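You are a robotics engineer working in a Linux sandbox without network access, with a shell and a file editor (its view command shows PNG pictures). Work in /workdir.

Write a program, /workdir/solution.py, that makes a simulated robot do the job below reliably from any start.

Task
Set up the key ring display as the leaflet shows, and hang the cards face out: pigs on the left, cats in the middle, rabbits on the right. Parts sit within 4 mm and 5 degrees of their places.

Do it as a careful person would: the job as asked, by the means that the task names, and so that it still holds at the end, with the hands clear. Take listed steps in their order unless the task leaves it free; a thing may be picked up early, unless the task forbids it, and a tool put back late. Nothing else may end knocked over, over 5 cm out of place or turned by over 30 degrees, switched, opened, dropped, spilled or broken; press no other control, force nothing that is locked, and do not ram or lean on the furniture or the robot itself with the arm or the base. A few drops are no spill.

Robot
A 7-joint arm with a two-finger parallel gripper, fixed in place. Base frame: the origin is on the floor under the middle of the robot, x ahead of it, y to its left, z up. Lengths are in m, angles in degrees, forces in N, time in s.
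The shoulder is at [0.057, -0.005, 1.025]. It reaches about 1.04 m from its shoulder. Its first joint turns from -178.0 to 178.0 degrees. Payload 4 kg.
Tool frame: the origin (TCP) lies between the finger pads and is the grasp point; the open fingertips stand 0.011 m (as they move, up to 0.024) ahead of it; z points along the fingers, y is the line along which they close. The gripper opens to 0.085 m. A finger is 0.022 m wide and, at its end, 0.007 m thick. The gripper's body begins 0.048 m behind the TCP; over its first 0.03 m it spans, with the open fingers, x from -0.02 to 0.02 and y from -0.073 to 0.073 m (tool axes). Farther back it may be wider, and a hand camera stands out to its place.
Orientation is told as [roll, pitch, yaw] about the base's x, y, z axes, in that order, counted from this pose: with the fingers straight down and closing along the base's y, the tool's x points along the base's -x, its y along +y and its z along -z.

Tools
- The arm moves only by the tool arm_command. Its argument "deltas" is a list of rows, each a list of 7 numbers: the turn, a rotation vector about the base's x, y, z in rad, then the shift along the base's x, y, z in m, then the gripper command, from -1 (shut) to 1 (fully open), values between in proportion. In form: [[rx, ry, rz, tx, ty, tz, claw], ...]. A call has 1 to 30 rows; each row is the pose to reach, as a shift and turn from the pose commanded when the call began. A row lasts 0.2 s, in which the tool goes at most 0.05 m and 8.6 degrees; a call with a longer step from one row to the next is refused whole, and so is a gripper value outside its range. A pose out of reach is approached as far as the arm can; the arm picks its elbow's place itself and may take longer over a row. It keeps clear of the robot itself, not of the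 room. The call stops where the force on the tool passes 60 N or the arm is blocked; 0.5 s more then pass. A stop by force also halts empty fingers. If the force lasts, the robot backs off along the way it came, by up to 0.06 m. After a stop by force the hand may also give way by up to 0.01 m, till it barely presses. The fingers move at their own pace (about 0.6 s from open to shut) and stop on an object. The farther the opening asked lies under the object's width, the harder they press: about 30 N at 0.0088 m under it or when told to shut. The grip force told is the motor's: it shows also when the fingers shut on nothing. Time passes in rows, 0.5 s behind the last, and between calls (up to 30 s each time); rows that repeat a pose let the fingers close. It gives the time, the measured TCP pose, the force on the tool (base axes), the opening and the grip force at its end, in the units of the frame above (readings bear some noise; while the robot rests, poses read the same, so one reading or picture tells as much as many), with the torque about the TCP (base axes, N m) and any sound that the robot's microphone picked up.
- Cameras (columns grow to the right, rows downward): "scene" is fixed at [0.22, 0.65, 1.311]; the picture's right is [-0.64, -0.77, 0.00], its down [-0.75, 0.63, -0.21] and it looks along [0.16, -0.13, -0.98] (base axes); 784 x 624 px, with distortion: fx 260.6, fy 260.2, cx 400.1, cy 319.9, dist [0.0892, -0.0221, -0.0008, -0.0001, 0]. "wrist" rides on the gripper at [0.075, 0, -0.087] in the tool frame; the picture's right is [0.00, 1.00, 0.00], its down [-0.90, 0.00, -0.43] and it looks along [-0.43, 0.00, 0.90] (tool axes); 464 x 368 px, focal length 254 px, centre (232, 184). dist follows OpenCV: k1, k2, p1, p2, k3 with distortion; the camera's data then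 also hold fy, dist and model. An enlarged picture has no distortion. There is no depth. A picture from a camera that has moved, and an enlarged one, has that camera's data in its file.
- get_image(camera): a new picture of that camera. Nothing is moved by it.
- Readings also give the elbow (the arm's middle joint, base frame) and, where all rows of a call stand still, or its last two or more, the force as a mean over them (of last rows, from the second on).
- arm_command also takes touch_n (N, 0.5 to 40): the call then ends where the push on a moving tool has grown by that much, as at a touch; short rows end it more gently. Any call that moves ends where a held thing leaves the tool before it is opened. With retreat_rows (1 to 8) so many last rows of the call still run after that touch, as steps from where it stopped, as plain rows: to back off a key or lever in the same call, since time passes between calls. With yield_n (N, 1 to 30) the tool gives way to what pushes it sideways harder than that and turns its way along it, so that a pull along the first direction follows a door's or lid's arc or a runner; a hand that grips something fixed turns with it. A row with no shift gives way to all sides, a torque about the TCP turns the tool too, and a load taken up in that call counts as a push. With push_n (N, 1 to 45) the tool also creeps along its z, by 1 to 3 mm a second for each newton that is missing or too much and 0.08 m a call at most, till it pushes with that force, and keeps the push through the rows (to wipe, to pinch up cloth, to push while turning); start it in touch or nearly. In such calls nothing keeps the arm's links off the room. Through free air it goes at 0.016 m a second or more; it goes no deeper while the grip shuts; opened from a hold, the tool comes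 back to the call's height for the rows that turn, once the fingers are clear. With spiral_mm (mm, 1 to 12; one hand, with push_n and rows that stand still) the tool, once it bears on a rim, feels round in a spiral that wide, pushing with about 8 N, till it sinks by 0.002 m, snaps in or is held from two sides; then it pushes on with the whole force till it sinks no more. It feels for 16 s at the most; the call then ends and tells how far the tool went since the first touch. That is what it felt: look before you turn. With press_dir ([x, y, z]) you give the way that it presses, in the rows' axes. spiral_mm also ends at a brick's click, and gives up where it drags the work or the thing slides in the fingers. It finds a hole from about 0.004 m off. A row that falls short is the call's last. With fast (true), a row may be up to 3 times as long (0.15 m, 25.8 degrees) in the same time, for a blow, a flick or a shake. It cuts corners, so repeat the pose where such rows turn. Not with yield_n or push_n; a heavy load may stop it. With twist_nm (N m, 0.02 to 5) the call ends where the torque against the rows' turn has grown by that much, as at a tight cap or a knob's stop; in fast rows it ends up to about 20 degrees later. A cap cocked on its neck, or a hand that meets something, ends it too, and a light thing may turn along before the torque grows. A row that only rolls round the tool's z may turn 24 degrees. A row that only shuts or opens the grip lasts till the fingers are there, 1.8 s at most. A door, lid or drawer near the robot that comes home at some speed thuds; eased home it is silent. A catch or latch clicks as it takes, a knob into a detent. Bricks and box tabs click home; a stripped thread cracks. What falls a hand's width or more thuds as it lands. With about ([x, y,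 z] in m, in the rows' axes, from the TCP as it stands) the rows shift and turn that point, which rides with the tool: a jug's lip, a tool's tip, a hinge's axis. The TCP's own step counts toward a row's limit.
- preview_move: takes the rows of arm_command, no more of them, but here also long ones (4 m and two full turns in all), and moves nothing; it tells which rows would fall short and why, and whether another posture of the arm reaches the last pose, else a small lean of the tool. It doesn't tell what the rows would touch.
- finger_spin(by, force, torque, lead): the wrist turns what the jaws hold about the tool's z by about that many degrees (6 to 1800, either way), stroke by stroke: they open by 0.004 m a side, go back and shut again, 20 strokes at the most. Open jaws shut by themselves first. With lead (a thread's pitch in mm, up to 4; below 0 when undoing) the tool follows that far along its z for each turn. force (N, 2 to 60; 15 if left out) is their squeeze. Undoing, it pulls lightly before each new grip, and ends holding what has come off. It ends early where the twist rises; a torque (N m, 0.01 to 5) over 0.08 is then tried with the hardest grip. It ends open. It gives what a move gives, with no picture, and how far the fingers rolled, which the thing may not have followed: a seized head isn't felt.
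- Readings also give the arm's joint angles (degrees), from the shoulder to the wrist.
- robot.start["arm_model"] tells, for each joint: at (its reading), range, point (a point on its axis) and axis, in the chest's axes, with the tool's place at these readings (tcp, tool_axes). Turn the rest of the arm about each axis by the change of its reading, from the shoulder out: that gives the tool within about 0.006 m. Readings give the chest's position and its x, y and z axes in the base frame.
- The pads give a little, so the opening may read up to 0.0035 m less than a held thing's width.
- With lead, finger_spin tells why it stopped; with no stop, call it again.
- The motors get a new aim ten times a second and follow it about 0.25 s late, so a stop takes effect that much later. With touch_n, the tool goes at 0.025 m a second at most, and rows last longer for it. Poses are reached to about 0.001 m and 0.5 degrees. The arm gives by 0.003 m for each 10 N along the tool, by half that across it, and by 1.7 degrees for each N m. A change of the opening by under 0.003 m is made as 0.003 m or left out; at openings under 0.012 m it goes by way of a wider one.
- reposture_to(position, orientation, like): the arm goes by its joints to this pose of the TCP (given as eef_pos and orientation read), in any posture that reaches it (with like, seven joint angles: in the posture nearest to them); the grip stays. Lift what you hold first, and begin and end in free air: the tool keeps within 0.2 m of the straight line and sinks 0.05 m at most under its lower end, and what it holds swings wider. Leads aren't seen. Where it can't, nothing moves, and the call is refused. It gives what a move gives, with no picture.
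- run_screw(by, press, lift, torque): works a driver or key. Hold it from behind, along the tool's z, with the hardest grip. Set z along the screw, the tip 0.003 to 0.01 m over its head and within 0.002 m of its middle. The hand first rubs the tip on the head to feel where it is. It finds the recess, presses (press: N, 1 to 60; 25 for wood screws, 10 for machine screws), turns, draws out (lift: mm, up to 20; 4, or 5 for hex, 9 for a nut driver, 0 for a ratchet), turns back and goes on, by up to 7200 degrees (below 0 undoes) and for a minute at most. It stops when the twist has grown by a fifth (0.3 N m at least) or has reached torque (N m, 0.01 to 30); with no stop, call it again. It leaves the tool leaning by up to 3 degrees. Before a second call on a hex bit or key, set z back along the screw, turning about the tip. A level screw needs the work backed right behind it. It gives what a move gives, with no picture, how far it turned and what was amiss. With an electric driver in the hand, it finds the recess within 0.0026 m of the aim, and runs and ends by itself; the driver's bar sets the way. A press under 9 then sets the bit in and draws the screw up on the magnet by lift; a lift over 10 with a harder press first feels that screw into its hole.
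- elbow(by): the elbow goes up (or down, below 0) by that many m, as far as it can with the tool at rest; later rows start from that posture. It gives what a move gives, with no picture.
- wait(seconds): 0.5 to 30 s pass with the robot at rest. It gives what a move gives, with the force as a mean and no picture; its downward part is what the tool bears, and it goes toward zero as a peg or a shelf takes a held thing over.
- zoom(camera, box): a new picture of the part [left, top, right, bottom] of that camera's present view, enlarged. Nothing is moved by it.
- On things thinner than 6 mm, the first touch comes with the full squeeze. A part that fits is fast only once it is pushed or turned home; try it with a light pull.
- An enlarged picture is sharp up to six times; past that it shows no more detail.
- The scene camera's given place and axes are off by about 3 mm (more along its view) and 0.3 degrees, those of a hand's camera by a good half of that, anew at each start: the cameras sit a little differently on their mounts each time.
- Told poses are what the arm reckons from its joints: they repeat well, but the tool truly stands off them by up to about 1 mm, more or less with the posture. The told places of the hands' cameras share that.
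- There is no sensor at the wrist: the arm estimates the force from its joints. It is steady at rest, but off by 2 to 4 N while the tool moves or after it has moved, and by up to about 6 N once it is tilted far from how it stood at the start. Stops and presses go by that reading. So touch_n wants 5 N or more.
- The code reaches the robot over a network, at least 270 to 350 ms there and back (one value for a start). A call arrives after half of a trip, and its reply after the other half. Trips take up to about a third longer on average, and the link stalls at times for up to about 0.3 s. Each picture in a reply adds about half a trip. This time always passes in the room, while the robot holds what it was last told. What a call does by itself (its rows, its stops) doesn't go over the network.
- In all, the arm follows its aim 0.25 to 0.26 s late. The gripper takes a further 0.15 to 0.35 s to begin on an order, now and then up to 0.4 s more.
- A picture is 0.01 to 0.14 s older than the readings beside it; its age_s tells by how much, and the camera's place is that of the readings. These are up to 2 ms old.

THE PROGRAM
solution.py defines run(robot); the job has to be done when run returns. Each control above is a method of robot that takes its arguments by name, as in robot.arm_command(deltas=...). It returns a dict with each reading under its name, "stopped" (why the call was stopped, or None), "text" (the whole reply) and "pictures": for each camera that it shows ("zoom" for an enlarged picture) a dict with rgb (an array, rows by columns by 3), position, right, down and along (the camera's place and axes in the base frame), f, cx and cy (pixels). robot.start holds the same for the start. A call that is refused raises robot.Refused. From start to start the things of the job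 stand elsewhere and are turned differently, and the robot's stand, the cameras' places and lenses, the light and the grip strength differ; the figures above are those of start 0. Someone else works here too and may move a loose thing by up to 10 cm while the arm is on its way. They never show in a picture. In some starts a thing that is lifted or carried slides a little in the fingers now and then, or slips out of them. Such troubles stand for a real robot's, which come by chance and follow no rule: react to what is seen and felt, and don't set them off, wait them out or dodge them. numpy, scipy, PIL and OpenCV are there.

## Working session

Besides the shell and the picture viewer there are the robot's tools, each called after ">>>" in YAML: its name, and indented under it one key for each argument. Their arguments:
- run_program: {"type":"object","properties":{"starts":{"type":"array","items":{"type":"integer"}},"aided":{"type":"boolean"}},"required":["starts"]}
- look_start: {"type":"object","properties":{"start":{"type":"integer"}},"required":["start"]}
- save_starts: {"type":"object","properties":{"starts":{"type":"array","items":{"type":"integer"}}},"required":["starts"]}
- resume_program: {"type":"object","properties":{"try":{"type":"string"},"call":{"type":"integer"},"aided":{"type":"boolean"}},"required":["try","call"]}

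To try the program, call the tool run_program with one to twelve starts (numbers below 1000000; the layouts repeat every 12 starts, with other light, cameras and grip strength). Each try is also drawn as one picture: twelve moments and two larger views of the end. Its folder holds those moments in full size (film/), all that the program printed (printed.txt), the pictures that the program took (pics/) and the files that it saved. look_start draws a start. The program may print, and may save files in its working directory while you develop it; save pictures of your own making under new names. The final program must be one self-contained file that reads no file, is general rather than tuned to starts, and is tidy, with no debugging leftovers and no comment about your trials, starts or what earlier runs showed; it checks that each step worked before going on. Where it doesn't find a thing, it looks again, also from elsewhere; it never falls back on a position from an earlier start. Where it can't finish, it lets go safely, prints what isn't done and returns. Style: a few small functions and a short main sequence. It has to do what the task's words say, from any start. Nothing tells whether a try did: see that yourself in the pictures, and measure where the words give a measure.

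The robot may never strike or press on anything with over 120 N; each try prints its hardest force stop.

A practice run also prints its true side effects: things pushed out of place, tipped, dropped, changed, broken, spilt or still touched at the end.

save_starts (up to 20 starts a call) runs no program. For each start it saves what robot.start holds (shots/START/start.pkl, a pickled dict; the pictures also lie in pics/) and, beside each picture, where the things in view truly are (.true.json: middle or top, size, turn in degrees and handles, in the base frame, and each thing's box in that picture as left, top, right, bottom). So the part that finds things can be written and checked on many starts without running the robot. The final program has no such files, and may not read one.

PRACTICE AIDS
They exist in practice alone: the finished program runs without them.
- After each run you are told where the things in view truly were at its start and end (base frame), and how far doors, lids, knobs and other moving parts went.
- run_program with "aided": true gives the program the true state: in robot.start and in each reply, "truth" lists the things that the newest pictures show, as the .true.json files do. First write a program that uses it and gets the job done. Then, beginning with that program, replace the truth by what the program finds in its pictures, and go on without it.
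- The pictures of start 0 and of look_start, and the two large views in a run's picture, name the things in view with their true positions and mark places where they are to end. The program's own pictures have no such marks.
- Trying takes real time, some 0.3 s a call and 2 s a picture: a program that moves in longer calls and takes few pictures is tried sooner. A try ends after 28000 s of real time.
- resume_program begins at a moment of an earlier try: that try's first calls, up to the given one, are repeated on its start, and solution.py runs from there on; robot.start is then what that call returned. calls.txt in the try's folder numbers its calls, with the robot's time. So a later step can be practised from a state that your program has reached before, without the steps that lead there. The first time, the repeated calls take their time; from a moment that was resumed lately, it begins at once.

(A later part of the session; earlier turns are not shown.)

```bash
cd /workdir && cat src/i_plan.py
```

```text
# ---------------------------------------------------------------- places

@dataclass(eq=False)
class Place:
    """A pose for a part: the way out of it, how deep the part is in, the mouths (holder, point) it goes into, how it
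    sags once let go, and how far it may drop. As drawn, it is told in the axes of its base, and a holder is the place
    of an earlier part."""
    kind: Kind
    pose: np.ndarray
    out: np.ndarray = field(default_factory=Z.copy)
    depth: float = 0.0
    mouths: list = field(default_factory=list)
    base: Kind = PLINTH
    drawn: "Place" = None
    risk: float = 0.0
    sag: np.ndarray = field(default_factory=EYE.copy)
    drop: float = 0.0

    @property
    def rest(self):
        return self.pose @ self.sag

    def points(self):
        return np.array([origin(holder.pose @ shift(point)) for holder, point in self.mouths])

    def way(self, *gaps):
        """Poses of the part when it is out of the mouth by these gaps."""
        return shift((self.depth + np.array(gaps))[:, None] * self.out) @ self.pose

    def turned_like(self, T):
        """Of the poses that are the same as this one, the nearest to T."""
        poses = self.pose @ self.kind.same
        return poses[apart(poses, T)[1].argmin()]

    def has(self, thing, roughly=False):
        """Whether a thing is in this place. A card that hangs askew is, since it can be turned on its peg."""
        distance, angle = (8 * MM, 15) if roughly else (8 * MM, 40) if self.kind in CARDS else (5 * MM, 9)
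        off, askew = apart(self.rest @ self.kind.same, thing.pose)
        return thing.kind is self.kind and ((off < distance) & (askew < angle + 7.5 * (len(self.kind.same) > 1))).any()


def sagging(out=0.0, aside=0.0):
    """How a peg lies in its hole: the lower the more mm it is out, and so many degrees aside."""
    return at(y=-0.4, z=-13) @ turn(X, 6 + 1.35 * out + (out / 3.6) ** 7) @ turn(Y, aside) @ at(z=13 + out)


def leaflet_steps():
    """The parts' places on the plinth in the leaflet's order; a mouth names the step that set its holder."""
    steps = [Place(PLINTH, EYE)]
    posts = [Place(POST, at(s * 110, 12.5, 102) @ turn(Z, 90 + 90 * s), Z, 24 * MM, [(steps[0], (s * 110, 12.5, 15))])
             for s in (-1, 1)]
    grooves = [(post, (s * 103, 12.5, 213)) for s, post in zip((-1, 1), posts)]
    panels = [Place(PANEL, at(0, 12.5, foot + 42), Z, (213 - foot) * MM, grooves) for foot in (15, 99)]
    steps += [*posts, *panels, Place(HEADER, at(0, 12.5, 209), Z, 30 * MM, grooves)]
    steps += [Place(FINIAL, at(s * 114.5, 12.5, 225.8), Z, 8.2 * MM, [(post, (s * 114.5, 12.5, 213))])
              for s, post in zip((-1, 1), posts)]
    for panel, height in zip(panels, (85, 169)):
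        holes = at(np.array(COLUMNS), 5, height) @ turn(X, 78)
        pegs = [Place(PEG, hole @ at(z=13), hole[:3, 2], 12 * MM, [(panel, origin(hole) / MM)], sag=sagging()) for hole in holes]
        tips = [peg.rest @ at(z=25) @ turn(X, -4.7) for peg in pegs]
        steps += pegs + [Place(kind, shift(origin(tip @ at(z=-21))) @ turn(X, 3) @ at(z=-26.3), tip[:3, 2], 22.8 * MM,
                               [(peg, origin(tip) / MM)], sag=at(z=-1)) for kind, peg, tip in zip(CARDS, pegs, tips)]
    return steps


def slots(kind):
    """The places for a kind of part in its holder. A board is hard to get back in, or else stands there on end."""
    holder, poses, depth = SLOTS[kind]
    top = origin(holder.shape.boxes[0])[2] * 2
    return [Place(kind, T, Z, depth * MM, [(Place(holder, EYE), (origin(T) * [1, 1, 0] + top * Z) / MM)], holder,
                  risk=0.3 if holder is not RACK else 3 if T[2, 2] > 0.9 else 1.5) for T in poses]


SPOTS = products(at(x=np.arange(-400, 401, 25)), at(y=np.arange(-130, 131, 26)))
SPARE_SPOTS = np.concatenate([at(488, np.arange(-100, 231, 26), -9), products(at(x=[-375, -275, 275, 375]), at(y=[210, 225], z=-9))])
STEPS = leaflet_steps()
FIRST_CARDS = [step for step in STEPS if step.kind in CARDS][:len(CARDS)]
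STORES = [place for kind in SLOTS for place in slots(kind)]


def located(bench, drawn):
    """A drawn place as its base now stands, moved to where its mouths have been seen."""
    base = level(bench.one(drawn.base).pose)
    place = replace(drawn, pose=base @ drawn.pose, out=base[:3, :3] @ drawn.out, mouths=[], drawn=drawn)
    holders = [bench.placed.get(earlier) if earlier.mouths else bench.one(earlier.kind) for earlier, _ in drawn.mouths]
    if holders and None not in holders:
        points = np.array([point for _, point in drawn.mouths]) * MM
        place.mouths = [(holder, origin(inv(earlier.rest) @ shift(point)))
                        for holder, (earlier, _), point in zip(holders, drawn.mouths, points)]
        seen, points = place.points(), apply(base, points)
        twist = turn(Z, heading(seen[-1] - seen[0]) - heading(points[-1] - points[0]))
        place.pose = shift(seen.mean(0)) @ twist @ shift(-points.mean(0)) @ place.pose
    return place


def places_for(bench, kind, drawn):
    return [located(bench, place) for place in drawn if place.kind is kind and bench.all(place.base)]


def place_of(bench, thing):
    """Where a thing is, and how it comes out of there."""
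    for place in places_for(bench, thing.kind, STEPS[1:] + STORES):
        sunk = (origin(thing.pose) - origin(place.pose)) @ place.out
        if -0.01 < sunk < place.depth and any(Place(thing.kind, shift(sunk * place.out) @ place.pose @ T).has(thing, True)
                                              for T in thing.kind.alike):
            upright = thing.pose[:3, :3] @ np.round(place.out @ thing.pose[:3, :3])
            return replace(place, pose=thing.pose, out=upright if place.out[2] > 0.9 else place.out, depth=place.depth - sunk)
    lifts = np.arange(25) * 0.01
    clear = clearance(shift(lifts[:, None] * Z)[:, None] @ thing.boxes, bench.boxes(thing)) > -3 * MM
    return Place(thing.kind, thing.pose, depth=lifts[clear.argmax()])


def topples(kind, T):
    """Whether a thing that is let go on the board at this pose falls over: a card that leans back sinks onto its back."""
    return kind in CARDS and -0.9 < T[2, 1] < -0.2


def landing(kind, T, share=1.0):
    """Where a thing that is let go on the board comes to lie, or is after that share of its way there."""
    if not topples(kind, T):
        return T
    foot = T @ at(z=-38 * np.sign(T[2, 2]))
    return nudged(foot, share * step_between(foot, facing(np.cross(Z, T[:3, 0]), T[:3, 0], origin(foot)))) @ inv(foot) @ T


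def rests(bench, thing, shunned=NO_BOXES):
    """Free places where a thing can be put down for a while: in its holder, on the board, or else beside the board."""
    shunned = np.concatenate([shunned, [shift(origin(tool)) @ box(40, 40, (-100, 0)) for tool in bench.failures[-2:]] or NO_BOXES])
    kind, others = thing.kind, np.concatenate([bench.boxes(thing), shunned])
    places = [place for place in places_for(bench, kind, STORES * (kind not in CARDS))
              if clearance(place.pose @ kind.shape.boxes[None],
                           np.concatenate([bench.boxes(thing, place.mouths[0][0]), shunned]))[0] > 4 * MM]
    spots = bench.frame @ np.concatenate([SPOTS, SPARE_SPOTS])
    for (lie, risk), yaw in itertools.product(RESTING[kind], range(0, 360, 90)):
        lie = shift(-Z * lowest(kind.shape, lie)) @ turn(Z, yaw) @ lie
        bodies = (spots @ landing(kind, lie))[:, None] @ kind.shape.boxes
        on_board, on_bench = (within(bench.frame @ area, apply(bodies[:, 0], CORNERS)).all(1)
                              for area in (box(870, 320, 2000), box(1064, (-160, 290), 2000)))
        room = clearance(bodies, others, 0.06) * (on_board | on_bench & (clearance(bodies, bench.ground()[:1]) > 6 * MM))
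        worth = room + (room > 0.012) + on_board / 2 - 0.1 * np.abs(norm((origin(spots) - SHOULDER)[:, :2], axis=1) - 0.5)
        worth += 0.3 * np.minimum(origin(inv(bench.frame) @ spots)[:, 1] + 0.08, 0)
        places += [Place(kind, spots[k] @ lie, risk=risk + 3 * ~on_board[k]) for k in [worth.argmax()] if room[k] > 0.012]
    return places


# ---------------------------------------------------------------- grips

PLAY = 7 * MM
REGRIP = 1.0


@dataclass(eq=False)
class Grip:
    """A tool pose in a part's axes, the part's width between the fingers, and how poor a hold that is."""
    pose: np.ndarray
    width: float
    flaw: float


def grips(kind, width, closing, pinches, bite, flaw=0.0, lever=0.0, step=15, past=None):
    """Grips across a part from all round the closing axis, with the fingertips bite mm past each pinch point, or
    with their leading corner past mm behind the part's xz plane. A pinch far off the middle is poorer by lever."""
    across = facing(np.roll(closing, 1), np.roll(closing, 2)) @ HALF_TURNS[[0] if len(kind.same) > 1 else [0, 3]]
    found = []
    for pinch, way in itertools.product(pinches, products(turn(closing, np.arange(0.0, 360, step)), across)):
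        T = at(*pinch) @ way @ shift(Z * (bite * MM - fingertip(width * MM)))
        if past is not None:
            T = at(y=np.sign(way[1, 2] + 1e-6) * (past - 11 * abs(way[1, 0]))) @ T
        found.append(T)
    room = clearance(np.array(found)[:, None] @ hand_boxes(width * MM)[4:], kind.shape.boxes)
    return [Grip(T, width * MM, flaw + lever * norm(origin(T @ shift(Z * 0.012)))) for T, free in zip(found, room) if free > 0]


def along(axis, values, base=(0, 0, 0)):
    return [np.array(base) + axis * value for value in values]


def card_grips(kind):
    return (grips(kind, 46, X, along(Z, (-22, -8, 6, 20)), 0, 0.8, 5, past=1.4)
            + grips(kind, 46, X, along(Z, (-22, -8, 6, 20)), 0, 0.3, 5, past=4.5)
            + grips(kind, 46, X, along(Z, (-20, -5, 10, 22)), 0, 0.0, 5, past=8)
            + grips(kind, 76, Z, along(X, (-8, 8)), 0, 2.0, past=1.4) + grips(kind, 76, Z, along(X, (-8, 8)), 0, 1.5, past=5)
            + grips(kind, 2.3, Y, along(X, (-12, 0, 12), 28 * Z), 4, 1.0, step=30))


def peg_grips():
    """From its end; or from its side, with the fingertips or just a corner of each, or else lengthwise."""
    return ([grip for grip in grips(PEG, 8, Y, along(Z, [17]), 1) if abs(grip.pose[2, 2]) > 0.4]
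            + [replace(grip, flaw=1 + 4 * abs(grip.pose[2, 2])) for grip in grips(PEG, 8, X, along(Z, (0, 14)), 0, past=3.3)]
            + grips(PEG, 50, Z, along(X, (-8, 0, 8)), 3.5, 6, step=360))


GRIPS = {
    POST: (grips(POST, 30, Y, along(Z, (-90, -45, 0, 25, 50, 75, 95)), 8, 0, 12)
           + grips(POST, 30, X, along(Z, (-90, 0, 50, 95)), 8, 1, 12)),
    PANEL: (grips(PANEL, 15, Y, along(X, range(-60, 61, 15), 28 * Z), 6, 0, 12, step=10)
            + grips(PANEL, 15, Y, itertools.product((-84, 84), [0], (-22, 22)), 6, 1.5, 12)
            + grips(PANEL, 84, Z, along(X, range(-60, 61, 30)), 0, 4, 12, past=5)),
    HEADER: (grips(HEADER, 15, Y, [(x, 0, z) for x in range(-75, 76, 25) for z in (-12, 12)], 6, 0, 12)
             + grips(HEADER, 52, Z, along(X, range(-90, 91, 30)), 0, 0.5, 12, past=6)
             + grips(HEADER, 52, Z, along(X, range(-60, 61, 30)), 0, 1.5, 12, past=2.5)),
    FINIAL: (grips(FINIAL, 21.2, Y, [(0, 0, 0)], 6) + grips(FINIAL, 21.2, Y, [(0, 0, 3)], 6.5, 0.4)
             + grips(FINIAL, 21.2, Y, along(Z, (-3, -6)), 5, 2) + grips(FINIAL, 35.2, Z, along(X, (-5, 0, 5), -3.4 * Z), 7, 4, step=360)),
    PEG: peg_grips(),
    **{kind: card_grips(kind) for kind in CARDS}}
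PATS = [grip for grip in grips(CARDS[0], 20, X, [23 * Z], 0, past=1.2) if grip.pose[1, 2] > 0.6]
# How a part may be put down on the board, and how risky that is.
RESTING = {POST: [(turn(Y, -90), 0), (EYE, 0.3)], FINIAL: [(FINIAL.lies[1], 1.5)], PEG: [(FRONT, 1.5)],
           PANEL: [(EYE, 1)], HEADER: [(EYE, 0.3), (turn(Y, 90), 1), (turn(Y, -90), 1)],
           **{kind: list(zip(turn(X, np.array([104, -90, -18, -162])), (0.5, 0, 0.3, 0.5))) for kind in CARDS}}


@dataclass
class Handling:
    """How many mm under its width a thing is gripped and past its seat it is pressed, by how many mm the empty hand
    draws back and the thing is lifted out, and how far a look may correct its pose in the fingers (degrees about, and
    mm along: the way across the line of sight, the fingers' closing line, and the line of sight) as long as so large
    a share of its outline is borne out; and how often it is offered to a mouth with one grip."""
    squeeze: float = 9
    press: float = 3
    back: float = 70
    lift: float = 40
    doubt: tuple = (0.3, 0.4, 0.3, 1, 0.4, 1)
    share: float = 0.78
    tries: int = 6


HANDLING = {PLINTH: Handling(), POST: Handling(),
            **dict.fromkeys((PANEL, HEADER), Handling(doubt=(0.3, 0.5, 0.3, 0.5, 0.4, 1), share=0.88, tries=3)),
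            FINIAL: Handling(6, 2.5, doubt=(0.1, 0.05, 0.1, 0.8, 0.3, 0.15), share=0.59),
            PEG: Handling(doubt=(0.3, 0.4, 0.3, 0.8, 0.3, 0.15)),
            **{kind: Handling(5, 0.3, 45, 26, (3, 0.4, 3, 1, 0.4, 1), 0.85, 2) for kind in CARDS}}


def hand_way(place, tools):
    """For tool poses at a place: those with the empty hand drawn back, and those with the part lifted out."""
    handling = HANDLING[place.kind]
    back = tools[:, None] @ at(z=-handling.back * np.array([0, 0.2, 0.5, 1]))
    return back, place.way(0.01, handling.lift * MM) @ inv(place.pose) @ tools[:, None]


@dataclass
class Options:
    """For each grip, its tool poses at a place; for each of those, the arm's postures and their costs (inf: not possible)."""
    tools: np.ndarray
    joints: np.ndarray
    costs: np.ndarray

    def best(self, near=None, with_rests=False):
        """For each grip the least cost, and its tool pose and posture. Swinging from the postures near costs too, but
        less than a regrip where there are rests, lest a thing be put back for ever to spare the swing."""
        swings = 0 if near is None else swing(self.joints, np.reshape(near, (-1, 1, 1, 7)))
        costs = self.costs + (0.9 * REGRIP * np.tanh(swings / REGRIP) if with_rests else swings)
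        pick = np.arange(len(costs)), *np.unravel_index(costs.reshape(len(costs), -1).argmin(1), costs.shape[1:])
        return costs[pick], self.tools[pick[:2]], self.joints[pick]


def hand_costs(bench, thing, place, tools, widths, placing):
    """How near the hand comes to other things with these tool poses at a place, as a cost (inf: it doesn't fit)."""
    sunk = min(clearance(place.pose @ place.kind.shape.boxes[None], bench.ground())[0], 0) - place.drop
    ground, others = np.concatenate([shift(Z * sunk) @ bench.ground(), bench.frame @ WALLS, STAND]), bench.boxes(thing)
    fall = landing(place.kind, place.pose, np.linspace([0], [1], 7)) if placing and topples(place.kind, place.pose) else NO_BOXES
    around, cost = np.concatenate([others, products(fall, place.kind.shape.boxes)]), np.zeros(len(tools))
    for width in np.unique(widths):
        these = np.flatnonzero(widths == width)
        back, lifted = hand_way(place, tools[these])
        for poses, opening, boxes, least in ((back[:, :1], width, ground, -1.2 * MM), (back, width + PLAY, around, 0.8 * MM),
                                             (lifted, width, others, 2 * MM), (back[:, :1], width + PLAY, ground, -1.2 * MM)):
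            left = np.isfinite(cost[these])
            bodies = poses[left][:, :, None] @ hand_boxes(opening)
            room = clearance(bodies.reshape(-1, poses.shape[1] * bodies.shape[2], 4, 4), boxes, 6 * MM)
            cost[these[left]] += np.where(room < least, np.inf, (6 * MM - room) * (80 if boxes is ground else 150))
    return cost


def blocked(bench, thing, place):
    """Whether a loose thing lies in the way to a place in the display."""
    bodies = products(place.way(0.01, -place.depth / 2, -place.depth), place.kind.shape.boxes)
    return place.drawn in STEPS and clearance(bodies[None], bench.boxes(thing, *bench.placed.values()))[0] < MM


def options(bench, camera, thing, place, choices, placing):
    """The ways of using each grip at a place. At the end of the reach a board may be taken with a lean of the
    hand, which it follows as the fingers close."""
    leans = np.array([0.0, -8, 8] if place.kind in (PANEL, HEADER) and not placing else [0.0])
    tools = products(place.pose, place.kind.same)[None, :, None] @ np.array([grip.pose for grip in choices])[:, None, None]
    tools = (tools @ at(z=10) @ turn(X, leans) @ at(z=-10)).reshape(-1, 4, 4)
    widths, cost = np.repeat([[grip.width, grip.flaw / 2] for grip in choices], len(tools) // len(choices), 0).T
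    cost += np.resize((10 if place.mouths else 2) * (leans != 0), len(cost))
    possible = (norm(origin(tools @ shift(-HAND * Z)) - SHOULDER, axis=1) < 0.731) & (tools[:, 2, 2] < 0.1)
    these = np.flatnonzero(possible & (not placing or not blocked(bench, thing, place)))
    cost[these] += hand_costs(bench, thing, place, tools[these], widths[these], placing)
    these = these[np.isfinite(cost[these])]
    for failure in bench.failures * bool(len(these)):
        distance, angle = apart(tools[these], failure)
        cost[these] += 1.5 * (distance < 0.015) * (angle < 18)
    joints, strain = np.zeros((len(tools), 2 * len(SWIVELS), 7)), np.full((len(tools), 2 * len(SWIVELS)), np.inf)
    if len(these):
        ends = np.concatenate([way[:, [-1, 0]] for way in hand_way(place, tools[these])], 1)
        joints[these], strain[these] = efforts(ends, bench.obstacles(thing))
    if placing and place.mouths:
        screens = bench.boxes(thing, part="screens")
        for k in np.flatnonzero(np.isfinite(strain).any(1)):
            cost[k] += blindness(camera, place, tools[k], widths[k], screens)
    return Options(*(table.reshape(len(choices), -1, *table.shape[1:]) for table in (tools, joints, cost[:, None] + strain)))


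def blindness(camera, place, tool, width, screens):
    """How poorly the camera will see the mouths of a place, and the end of the part that goes in."""
    mouths = place.points()
    lifted = place.way(0.015)[0] @ inv(place.pose) @ tool
    eye, ends = origin(lifted @ camera.lens), mouths + 0.015 * place.out
    slant = np.degrees(np.arccos(unit(eye - mouths) @ place.out))
    outside = (np.abs(camera.pixels(lifted, mouths) - camera.size / 2) > camera.size / 2 - 15).any(1)
    covered = hidden(eye, ends, lifted @ hand_screens(width)) | hidden(eye, mouths + 2 * MM * place.out, screens)
    return (2 * outside + covered + 0.04 * np.maximum(np.abs(slant - 45) - 15, 0)).mean()


def stages(bench, camera, thing, goals, between):
    """The cost of going on from each place (the goals first); and for each grip that of going on with it, the
    arm's posture at the next place, and whether that is a goal."""
    def best_at(place):
        return options(bench, camera, thing, place, GRIPS[thing.kind], True).best()[::2]

    arriving, postures = map(np.array, zip(*[best_at(place) for place in goals + between]))
    leaving = np.array([best_at(Place(thing.kind, landing(thing.kind, place.pose)))[0] if topples(thing.kind, place.pose) else costs
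                        for place, costs in zip(goals + between, arriving)])
    risks = np.array([place.risk for place in goals + between])
    further = risks + np.repeat([0, np.inf], [len(goals), len(between)])
    for _ in range(3):
        onward = (arriving + further[:, None]).min(0)
        further[len(goals):] = (risks + REGRIP + (leaving + onward).min(1))[len(goals):]
    onward = arriving + further[:, None]
    best = onward.argmin(0)
    return further, onward.min(0), postures[best, np.arange(len(best))], best < len(goals)


# ---------------------------------------------------------------- shoves

def random_shoves(thing, count):
    """Ways of the shut fingertips down behind a thing, along the bench and up again, and the shifts of the thing."""
    ways, middle = unit(rng.normal(size=(count, 3)) * [1, 1, 0]), origin(thing.pose)
    tools = facing(rng.normal(size=(count, 3)) * [0.5, 0.5, 0] - Z, rng.normal(size=(count, 3))) @ shift(-Z * fingertip(0))
    tips, corners = apply(tools @ box(22, 15, fingertip(0) / MM + np.array([-7, 0])), CORNERS), thing.corners - middle
    behind = (tips @ ways[..., None]).max((1, 2)) - (corners @ ways.T).min(0) + rng.uniform(-10, 8, count) * MM
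    heights = corners[:, 2].min() + np.ptp(corners[:, 2]) * rng.uniform(0, 1, count) ** 2 - tips[..., 2].min(1)
    tools = shift(middle - behind[:, None] * ways + heights[:, None] * Z + rng.normal(size=(count, 3)) * [3, 3, 1] * MM) @ tools
    moves = shift(ways[:, None] * rng.uniform(0.03, 0.08, (count, 1, 1)) * np.linspace([0], [1], 7))
    pushes, back = moves @ tools[:, None], at(z=np.array([-50, -25, -10]))
    return np.concatenate([pushes[:, :1] @ back, pushes, pushes[:, -1:] @ back[::-1]], 1), moves


def best_shove(bench, thing, shunned, count=4000):
    """Of many ways to push a thing into the open, the worth of the best (-inf: none will do) and its four tool poses."""
    def room(poses, boxes, obstacles, most=0.01):
        return clearance((poses[:, :, None] @ boxes).reshape(len(poses), -1, 4, 4), obstacles, most)

    (paths, moves), hand, others = random_shoves(thing, count), hand_boxes(0), bench.boxes(thing)
    ends, bite = origin(moves[:, -1] @ thing.pose), -room(paths[:, 6:7], hand[:2], thing.boxes)
    possible = ((bite > MM) & (room(paths[:, :4], hand, thing.boxes) > 2.5 * MM)
                & (room(paths[:, 3:4], hand, bench.ground()) > -0.5 * MM) & (room(paths, hand, others) > 1.2 * MM)
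                & (room(moves, thing.boxes, others) > min(clearance(thing.boxes[None], others)[0], 0.01) - 2 * MM)
                & within(bench.frame @ box(1000, (-130, 300), 2000), ends))
    if not possible.any():
        return -np.inf, None
    paths, moves, ends, bite = (table[possible] for table in (paths, moves, ends, bite))
    berth = room(paths, hand, all_boxes([part for part in bench.placed.values() if part.kind is not PLINTH]))
    worth = room(moves[:, -1:], thing.boxes, others, 0.05) + 3 * room(moves[:, -1:], thing.boxes, shunned, 0.015)
    worth += 4 * np.minimum(bite, 5 * MM) + np.where(berth > 3 * MM, 2 * berth, -np.inf)
    worth -= 0.2 * norm(ends - origin(bench.frame @ at(y=-40)), axis=1) + 2 * origin(paths[:, 3] @ at(z=24))[:, 2]
    worth -= sum(0.03 * (apart(paths[:, 3], failure)[0] < 0.015) for failure in bench.failures)
    worth -= 0.01 * efforts(paths[:, [0, 3, -4, -1]], bench.obstacles(thing))[1].min(1)
    return worth.max(), paths[worth.argmax(), [0, 3, -4, -1]]
```

```bash
cd /workdir && cat src/a_geometry.py | head -50 && cat src/c_motion.py && cat src/h_camera.py
```

```text
"""Sets up the key ring display from its kit and hangs the cards.

Every part is a small model (edges, colours, boxes, grips). Its pose is found by fitting that model to pictures;
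a grip is chosen that suits both where the part lies and where it goes, with a rest in between where none does.
Poses are 4x4 matrices in the base frame. A box is the pose that maps the cube from -1 to 1 onto it.
"""
import copy
import itertools
import warnings
from contextlib import contextmanager, suppress
from dataclasses import dataclass, field, replace
from functools import lru_cache
from operator import itemgetter

import cv2
import numpy as np
from numpy.linalg import inv, norm
from scipy.spatial.transform import Rotation

MM = 0.001
X, Y, Z = np.eye(3)
EYE = np.eye(4)
rng = np.random.default_rng(0)


class Trouble(Exception):
    """A step did not work; the bench has to be looked over again."""


class Slipped(Trouble):
    """A thing has left the fingers."""


class Hidden(Trouble):
    """Too little of a thing is in sight to tell where it is."""


# ---------------------------------------------------------------- geometry

def unit(v):
    return v / np.maximum(norm(v, axis=-1, keepdims=True), 1e-12)


def pose(rotation=np.eye(3), origin=np.zeros(3)):
    rotation, origin = np.asarray(rotation), np.asarray(origin)
    T = np.zeros(np.broadcast_shapes(rotation.shape[:-2], origin.shape[:-1]) + (4, 4))
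    T[..., :3, :3], T[..., :3, 3], T[..., 3, 3] = rotation, origin, 1
    return T


# ---------------------------------------------------------------- moving the arm

FLIP = np.diag([-1.0, 1, -1])
BERTH = 25 * MM


def between(first, last, degrees=3):
    """Postures along the straight way in joint space."""
    return np.linspace(first, last, int(np.abs(last - first).max() / degrees) + 2)


def swings_wide(first, last):
    """Whether the tool strays too far from the straight line for one reposture."""
    way = origin(links(between(first, last))[2])
    aside = norm(way - np.linspace(way[0], way[-1], len(way)), axis=1).max()
    return aside > 0.12 or way[:, 2].min() < min(way[0, 2], way[-1, 2]) - 0.03


def straying(points, ends, rein, brink):
    """The ways to these points from where a carried thing should be: within rein of the line between two ends, and
    not much nearer to the bench's front edge than they are, or than the brink (a frame whose y points away from it)."""
    line = ends[1] - ends[0]
    off = points - ends[0] - np.clip((points - ends[0]) @ line / (line @ line + 1e-9), 0, 1)[:, None] * line
    over = (np.append(ends, [origin(brink)], 0) @ brink[:3, 1]).min() - max(rein - 0.06, 0) / 4 - points @ brink[:3, 1]
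    return unit(off) * np.clip(norm(off, axis=1, keepdims=True) - rein, 0, 0.15) - np.clip(over, 0, 0.15)[:, None] * brink[:3, 1]


def reined(joints, *bounds):
    """Postures like these in which the TCP does not stray."""
    for _ in range(4):
        points = origin(links(joints[:, None] + np.eye(8, 7, -1))[2])
        joints = joints - (straying(points[:, 0], *bounds)[:, None] @ np.linalg.pinv(points[:, 1:] - points[:, :1], 0.02))[:, 0]
    return joints


class Arm:
    """The robot with its last readings, the opening asked of its fingers, and what it holds at which pose in the tool."""

    def __init__(self, robot):
        self.robot, self.asked, self.gripped, self.held, self.hold, self.brink = robot, OPEN, 0, None, EYE, EYE
        self.note(robot.start)

    def take(self, thing):
        self.held, self.hold = thing, inv(self.tool) @ thing.pose

    def boxes(self):
        """The hand and what it holds, in the tool frame."""
        return np.concatenate([hand_boxes(self.width), self.hold @ self.held.kind.shape.boxes if self.held else NO_BOXES])

    def screens(self):
        """What of the hand and its load hides things from its camera, in the tool frame."""
        return np.concatenate([hand_screens(self.width), self.hold @ self.held.kind.shape.screens if self.held else NO_BOXES])

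    def locate(self, tool):
        self.tool = tool
        if self.held:
            self.held.pose = tool @ self.hold

    def note(self, reply):
        rotation = Rotation.from_euler("xyz", reply["orientation"], degrees=True).as_matrix()
        self.locate(pose(rotation @ FLIP, reply["eef_pos"]))
        self.joints, self.width, self.reply = np.array(reply["joint angles"]), reply["width"], reply
        if self.held and self.width < self.gripped - 3.5 * MM:
            self.held.lost, self.held = True, None
            raise Slipped("a thing slipped out of the fingers")
        return reply["stopped"]

    def rows(self, steps, openings=None, **options):
        openings = np.full(len(steps), self.asked) if openings is None else openings
        self.asked, claws = openings[-1], np.clip(2 * np.array(openings) / OPEN - 1, -1, 1)
        return self.note(self.robot.arm_command(deltas=np.column_stack([steps, claws]).tolist(), **options))

    def fingers(self, opening):
        self.rows(np.zeros((4, 6)), [opening] * 4)

    def follow(self, poses, **options):
        """Go through these poses, one a row. Gives the reason if the move was stopped."""
        last = self.tool
        for first in range(0, len(poses), 30):
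            part = poses[first:first + 30]
            stopped, last = self.rows(step_between(last, part), **options), part[-1]
            if stopped:
                return stopped

    def line(self, goal, pace=0.025, **options):
        return self.follow(straight(self.tool, goal, pace), **options)

    def go(self, goal, pace=0.025):
        """Go straight through free air, and make sure of having arrived."""
        for _ in range(2):
            if self.line(goal, pace):
                raise Trouble("the arm met something")
            distance, angle = apart(self.tool, goal)
            if distance < 1.5 * MM and angle < 1:
                return
        if distance > 3 * MM or angle > 2:
            raise Trouble("the arm fell short of a pose")

    def feel(self, goal, way, pace, force=6):
        """Come to the goal along a direction, unless something is in the way: a touch that is felt twice in the
        same spot. Gives whether the way was free."""
        left = np.inf
        for _ in range(5):
            before, left = left, (origin(goal) - origin(self.tool)) @ way
            if before - left < MM or before < np.inf and left < 3 * MM:
                break
            if not self.follow(straight(shift(-left * way) @ goal, goal, pace), touch_n=force):
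                return True
            pace = min(pace, 2 * MM)
        return False

    def bodies(self, joints):
        return np.concatenate([links(joints)[2][:, None] @ self.boxes(), arm_boxes(joints)], 1)

    def stops(self, goal, obstacles, rein):
        """Free postures round the way to a goal, those with the least detour first."""
        ends = np.array([self.joints, goal])
        stops = ends[0] + np.clip(rng.uniform(-0.3, 1.3, (300, 1)), 0, 1) * (goal - ends[0])
        stops += rng.normal(size=(300, 7)) * rng.uniform(3, 35, (300, 1)) * [0.5, 0.7, 0.5, 0.7, 0.7, 0.7, 0.7]
        stops = reined(stops, origin(links(ends)[2]), 0.6 * rein, self.brink)
        stops = stops[(np.abs(stops) < JOINT_LIMITS).all(1) & (stops[:, 3] > 10)]
        stops = stops[clearance(self.bodies(stops), obstacles) > BERTH]
        detour = sum(norm(stops - end, axis=1) + 400 * apart(links(stops)[2], links(end)[2])[0] for end in ends)
        return stops[np.argsort(detour)]

    def route(self, goal, obstacles, rein):
        """Postures from here to the goal with free straight ways between them, or None. The ways keep a berth from
        each obstacle as wide as their ends do, keep the TCP from straying, and shun the posture
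        with both shoulder and wrist stretched straight."""
        ends = np.array([self.joints, goal])
        bodies, bent = self.bodies(ends), min(np.hypot(ends[:, 1], ends[:, 5]).min(), 25) - 3
        grace, line = [BERTH - clearance(bodies, [obstacle], BERTH).min() for obstacle in obstacles], origin(links(ends)[2])

        def free(joints):
            return (np.hypot(joints[:, 1], joints[:, 5]).min() > bent
                    and np.abs(straying(origin(links(joints[::2])[2]), line, rein, self.brink)).max() < MM
                    and clearance(self.bodies(joints), obstacles, BERTH, grace).min() > BERTH - 3 * MM)

        def joined(ways, stop):
            """The first of these ways, or one that ends near the stop, led on to the stop; None if none is free."""
            near = sorted(ways[1:], key=lambda way: norm(way[-1] - stop) + 15 * len(way))
            return next((way + [stop] for way in ways[:1] + near[:2] if free(between(way[-1], stop))), None)

        leaving, arriving = [[self.joints]], [[goal]]
        if clearance(bodies[1:], obstacles)[0] < 5 * MM:
            return None
        if joined(leaving, goal):
            return [goal]
        for _ in range(3):
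            for stop in self.stops(goal, obstacles, rein)[::2]:
                out, back = joined(leaving, stop), joined(arriving, stop)
                if out and back:
                    return out[1:] + back[-2::-1]
                leaving, arriving = leaving + [out] * bool(out), arriving + [back] * bool(back)

    def reposture(self, joints, splits=3):
        """Go by the joints, in halves where the way is too curved for one go."""
        if not (splits and swings_wide(self.joints, joints)):
            tool = links(joints)[2]
            with warnings.catch_warnings():
                warnings.simplefilter("ignore")
                angles = Rotation.from_matrix(tool[:3, :3] @ FLIP).as_euler("xyz", degrees=True)
            try:
                if self.note(self.robot.reposture_to(position=origin(tool).tolist(), orientation=angles.tolist(),
                                                     like=joints.tolist())):
                    raise Trouble("the arm met something on its way")
                return True
            except self.robot.Refused:
                splits = min(splits, 2)
        return splits and self.reposture((self.joints + joints) / 2, splits - 1) and self.reposture(joints, splits - 1)

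    def clear_of(self, tool, obstacles):
        """A pose with room all round, as near to this one as a straight way out leads."""
        ways = unit(np.array([Z, -tool[:3, 2], Z - tool[:3, 2], *(rng.normal(size=(30, 3)) + Z - tool[:3, 2])]))
        lengths = np.arange(13) * 0.01
        tools = (shift(ways[:, None] * lengths[:, None]) @ tool).reshape(-1, 1, 4, 4)
        room = clearance(tools @ self.boxes(), obstacles, 1.5 * BERTH).reshape(len(ways), -1)
        if room[0, 0] > BERTH:
            return tool
        worth = room - 0.1 * lengths - 0.004 * np.minimum(efforts(tools)[1].min(1), 99).reshape(room.shape)
        worth[np.minimum.accumulate(room, 1) < room[0, 0] - MM] = -np.inf
        return tool if worth.max() < worth[0, 0] + 3 * MM else tools[worth.argmax(), 0]

    def leave(self, obstacles):
        if (outside := self.clear_of(self.tool, obstacles)) is not self.tool:
            self.line(outside, 0.012)

    def reach(self, goal, obstacles, then=(), like=None):
        """Go round the obstacles to a pose, in a posture from which straight moves reach the poses in then, and
        like the one given. What the hand holds is carried near the straight line. Gives whether there is a way."""
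        self.leave(obstacles)
        reins = [(0.09, 2), (0.18, 2), (0.3, 3)] * bool(self.held) + [(2.0, 5)]
        for entry, (rein, count) in itertools.product((self.clear_of(goal, obstacles), goal), reins):
            (joints,), (cost,) = efforts(np.array([[entry, goal, *then]]), obstacles)
            cost += swing(joints, self.joints if like is None else like)
            for best in np.argsort(cost)[:min(count, np.isfinite(cost).sum())]:
                stops = self.route(reaching(entry, joints[best]), np.concatenate([obstacles, STAND]), rein)
                if stops and all(self.reposture(stop) for stop in stops):
                    if entry is not goal:
                        self.go(goal, 0.012)
                    return True
        return False

    def travel(self, goal, obstacles, then=(), like=None):
        if not self.reach(goal, obstacles, then, like):
            raise Trouble("the arm found no way")


# ---------------------------------------------------------------- the cameras

def camera_of(picture):
    return facing(picture["along"], picture["right"], picture["position"])


def white_of(images):
    """The tones of white, from pictures that mostly show the wooden bench."""
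    samples = np.concatenate([tones(rgb)[::4, ::4].reshape(-1, 3) for rgb in images])
    return np.median(samples, 0) + WHITE_FROM_BENCH


def view_of(picture, white, mount=EYE, hand=NO_BOXES):
    centre = np.array([picture["cx"], picture["cy"]]) - 0.5
    return View(picture["rgb"], camera_of(picture) @ mount, picture["f"], centre, white, hand)


def board_frame(picture):
    """The frame of the kit's board, from its three pale holders in a picture of the bench; None if they don't show."""
    lens = np.array([[picture["f"], 0, picture["cx"]], [0, picture.get("fy", picture["f"]), picture["cy"]], [0, 0, 1]])
    picture = dict(picture, rgb=cv2.undistort(picture["rgb"], lens, np.array(picture.get("dist", np.zeros(5)))))
    _, index, seen = view_of(picture, WHITE_FROM_BENCH).project(AHEAD[None], rng.uniform(-1, 1, (8000, 3)) * [0.5, 0.17, 0])
    if not seen.any():
        return None
    view = view_of(picture, white_of([picture["rgb"].reshape(-1, 3)[index[seen]][None]]))
    holders = Kind(joined(*[(kind.shape, T) for kind, T in PACKING.items()]), "pale wood", 1, [EYE],
                   least=(0.5, 0.3, 0.05))
    rays = patches(view, holders.colour, 0.1, 15, lambda rays: rays[:, 2] < 0, 20000)
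    tops = view.eye + rays * ((AHEAD[2, 3] + 0.02 - view.eye[2]) / rays[:, 2:]) - 0.02 * Z
    poses = shift(tops) @ turn(Z, rng.uniform(0, 360, len(rays))) @ inv(rng.choice(list(PACKING.values()), len(rays)))
    distance, angle = apart(poses, AHEAD)
    poses = poses[(distance < 0.4) & (angle < 40)][:3000]
    if len(poses):
        poses = best_few(poses, match(holders.shape, poses, [view], 0.015), 8)
        return fit(holders, poses, [view], leeway(0.1, 4, 20, 6))


def pads():
    """The grey strips on the sides of the open fingers, in the tool frame."""
    shape, tip = Shape("pads", 1.5), fingertip(OPEN) / MM - 3.3
    for s in (-1, 1):
        for y in (44 * s, 49.1 * s):
            shape.line([(11, y, tip - 32), (11, y, tip - 2)], X)
        shape.line([(11, 42.5 * s, tip), (11, 48.6 * s, tip)], X, weight=3)
        shape.face(np.array([11, 46.5 * s, tip - 16]) * MM, Y * 2 * MM, Z * 15 * MM, "grey")
    return Kind(shape, "grey", 1, [])


class HandCamera:
    """The wrist camera: its told place on the tool, the error of its mount, and its white."""

    def __init__(self, arm):
        picture = arm.robot.start["pictures"]["wrist"]
        self.arm, self.lens, self.mount, self.white = arm, inv(arm.tool) @ camera_of(picture), EYE, None
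        self.f, self.centre = picture["f"], np.array([picture["cx"], picture["cy"]])
        self.size = np.array(picture["rgb"].shape[1::-1])

    def pixels(self, tool, points):
        local = apply(inv(tool @ self.lens @ self.mount), points)
        return local[:, :2] / np.maximum(local[:, 2:], 0.01) * self.f + self.centre

    def zoom(self, corner, size):
        frame = [int(value) for value in (*corner, *(corner + size))]
        picture = self.arm.robot.zoom(camera="wrist", box=frame)["pictures"]["zoom"]
        self.arm.locate(camera_of(picture) @ inv(self.lens))
        return picture

    def view(self, picture, hand):
        """The view of a picture, with these boxes in the tool frame in the way."""
        return view_of(picture, self.white, self.mount, camera_of(picture) @ inv(self.lens) @ hand)

    def close_up(self, points, screens):
        """An enlarged view of these points."""
        pixels = np.clip(self.pixels(self.arm.tool, points), 0, self.size)
        share = np.clip(((np.ptp(pixels, axis=0) + 24) / self.size).max(), 1 / 6, 1)
        size = np.round(self.size * share)
        corner = np.clip((pixels.min(0) + pixels.max(0) - size) // 2, 0, self.size - size)
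        view = self.view(self.zoom(corner, size), hand_screens(self.arm.width))
        view.screen(screens)
        return view

    def wide_picture(self):
        """The picture at twice its sharpness, put together from four enlarged ones."""
        (width, height), half = self.size, self.size // 2
        corners = [np.array([u, v]) for u in (0, half[0]) for v in (0, height // 3)]
        tiles = [self.zoom(corner, half) for corner in corners]
        total = np.zeros((height + height // 3 * 2, 2 * width, 4), np.float32)
        ramp = np.minimum(np.arange(height) + 1, height - np.arange(height))[:, None, None]
        for (u, v), tile in zip(corners, tiles):
            total[2 * v:2 * v + height, 2 * u:2 * u + width] += np.dstack([tile["rgb"], np.ones((height, width))]) * ramp
        return dict(tiles[0], rgb=total[..., :3] / total[..., 3:])

    def calibrate(self, white):
        """Note the white, and find the error of the mount from where the open fingers show."""
        tool, strips, size = self.arm.tool, pads(), self.size // 4
        middles = self.pixels(tool, apply(tool, np.array([[0.011, y, -0.008] for y in (-0.046, 0.046)])))
        views = [view_of(self.zoom(middle - size / 2, size), white) for middle in middles.round()]
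        found = fit(strips, [tool] * 4, views, leeway(0.01, 0.01, 3, 3))
        if found is None:
            raise Trouble("the fingers don't show in the hand's camera")
        self.white, self.mount = white, shift(-origin(inv(tool) @ found) @ self.lens[:3, :3])

    def aimed(self, target, way, distance, across):
        """The tool pose from which the camera looks along way at a target, with across to the picture's right."""
        return facing(way, across, target - distance * unit(way)) @ inv(self.lens)

    def sight(self, tool, points, areas, screens):
        """How well the camera would see a surface, given by points and normals times areas, from this tool pose."""
        eye, pixels = origin(tool @ self.lens), self.pixels(tool, points)
        seen = (np.abs(pixels - self.size / 2) < self.size / 2 - 8).all(1) & ~hidden(eye, points, screens)
        facing_eye = np.maximum((unit(eye - points) * areas).sum(1), 0) / norm(areas, axis=1).sum()
        return seen @ (facing_eye * np.minimum(0.2 / norm(eye - points, axis=1), 1) ** 0.5)
```

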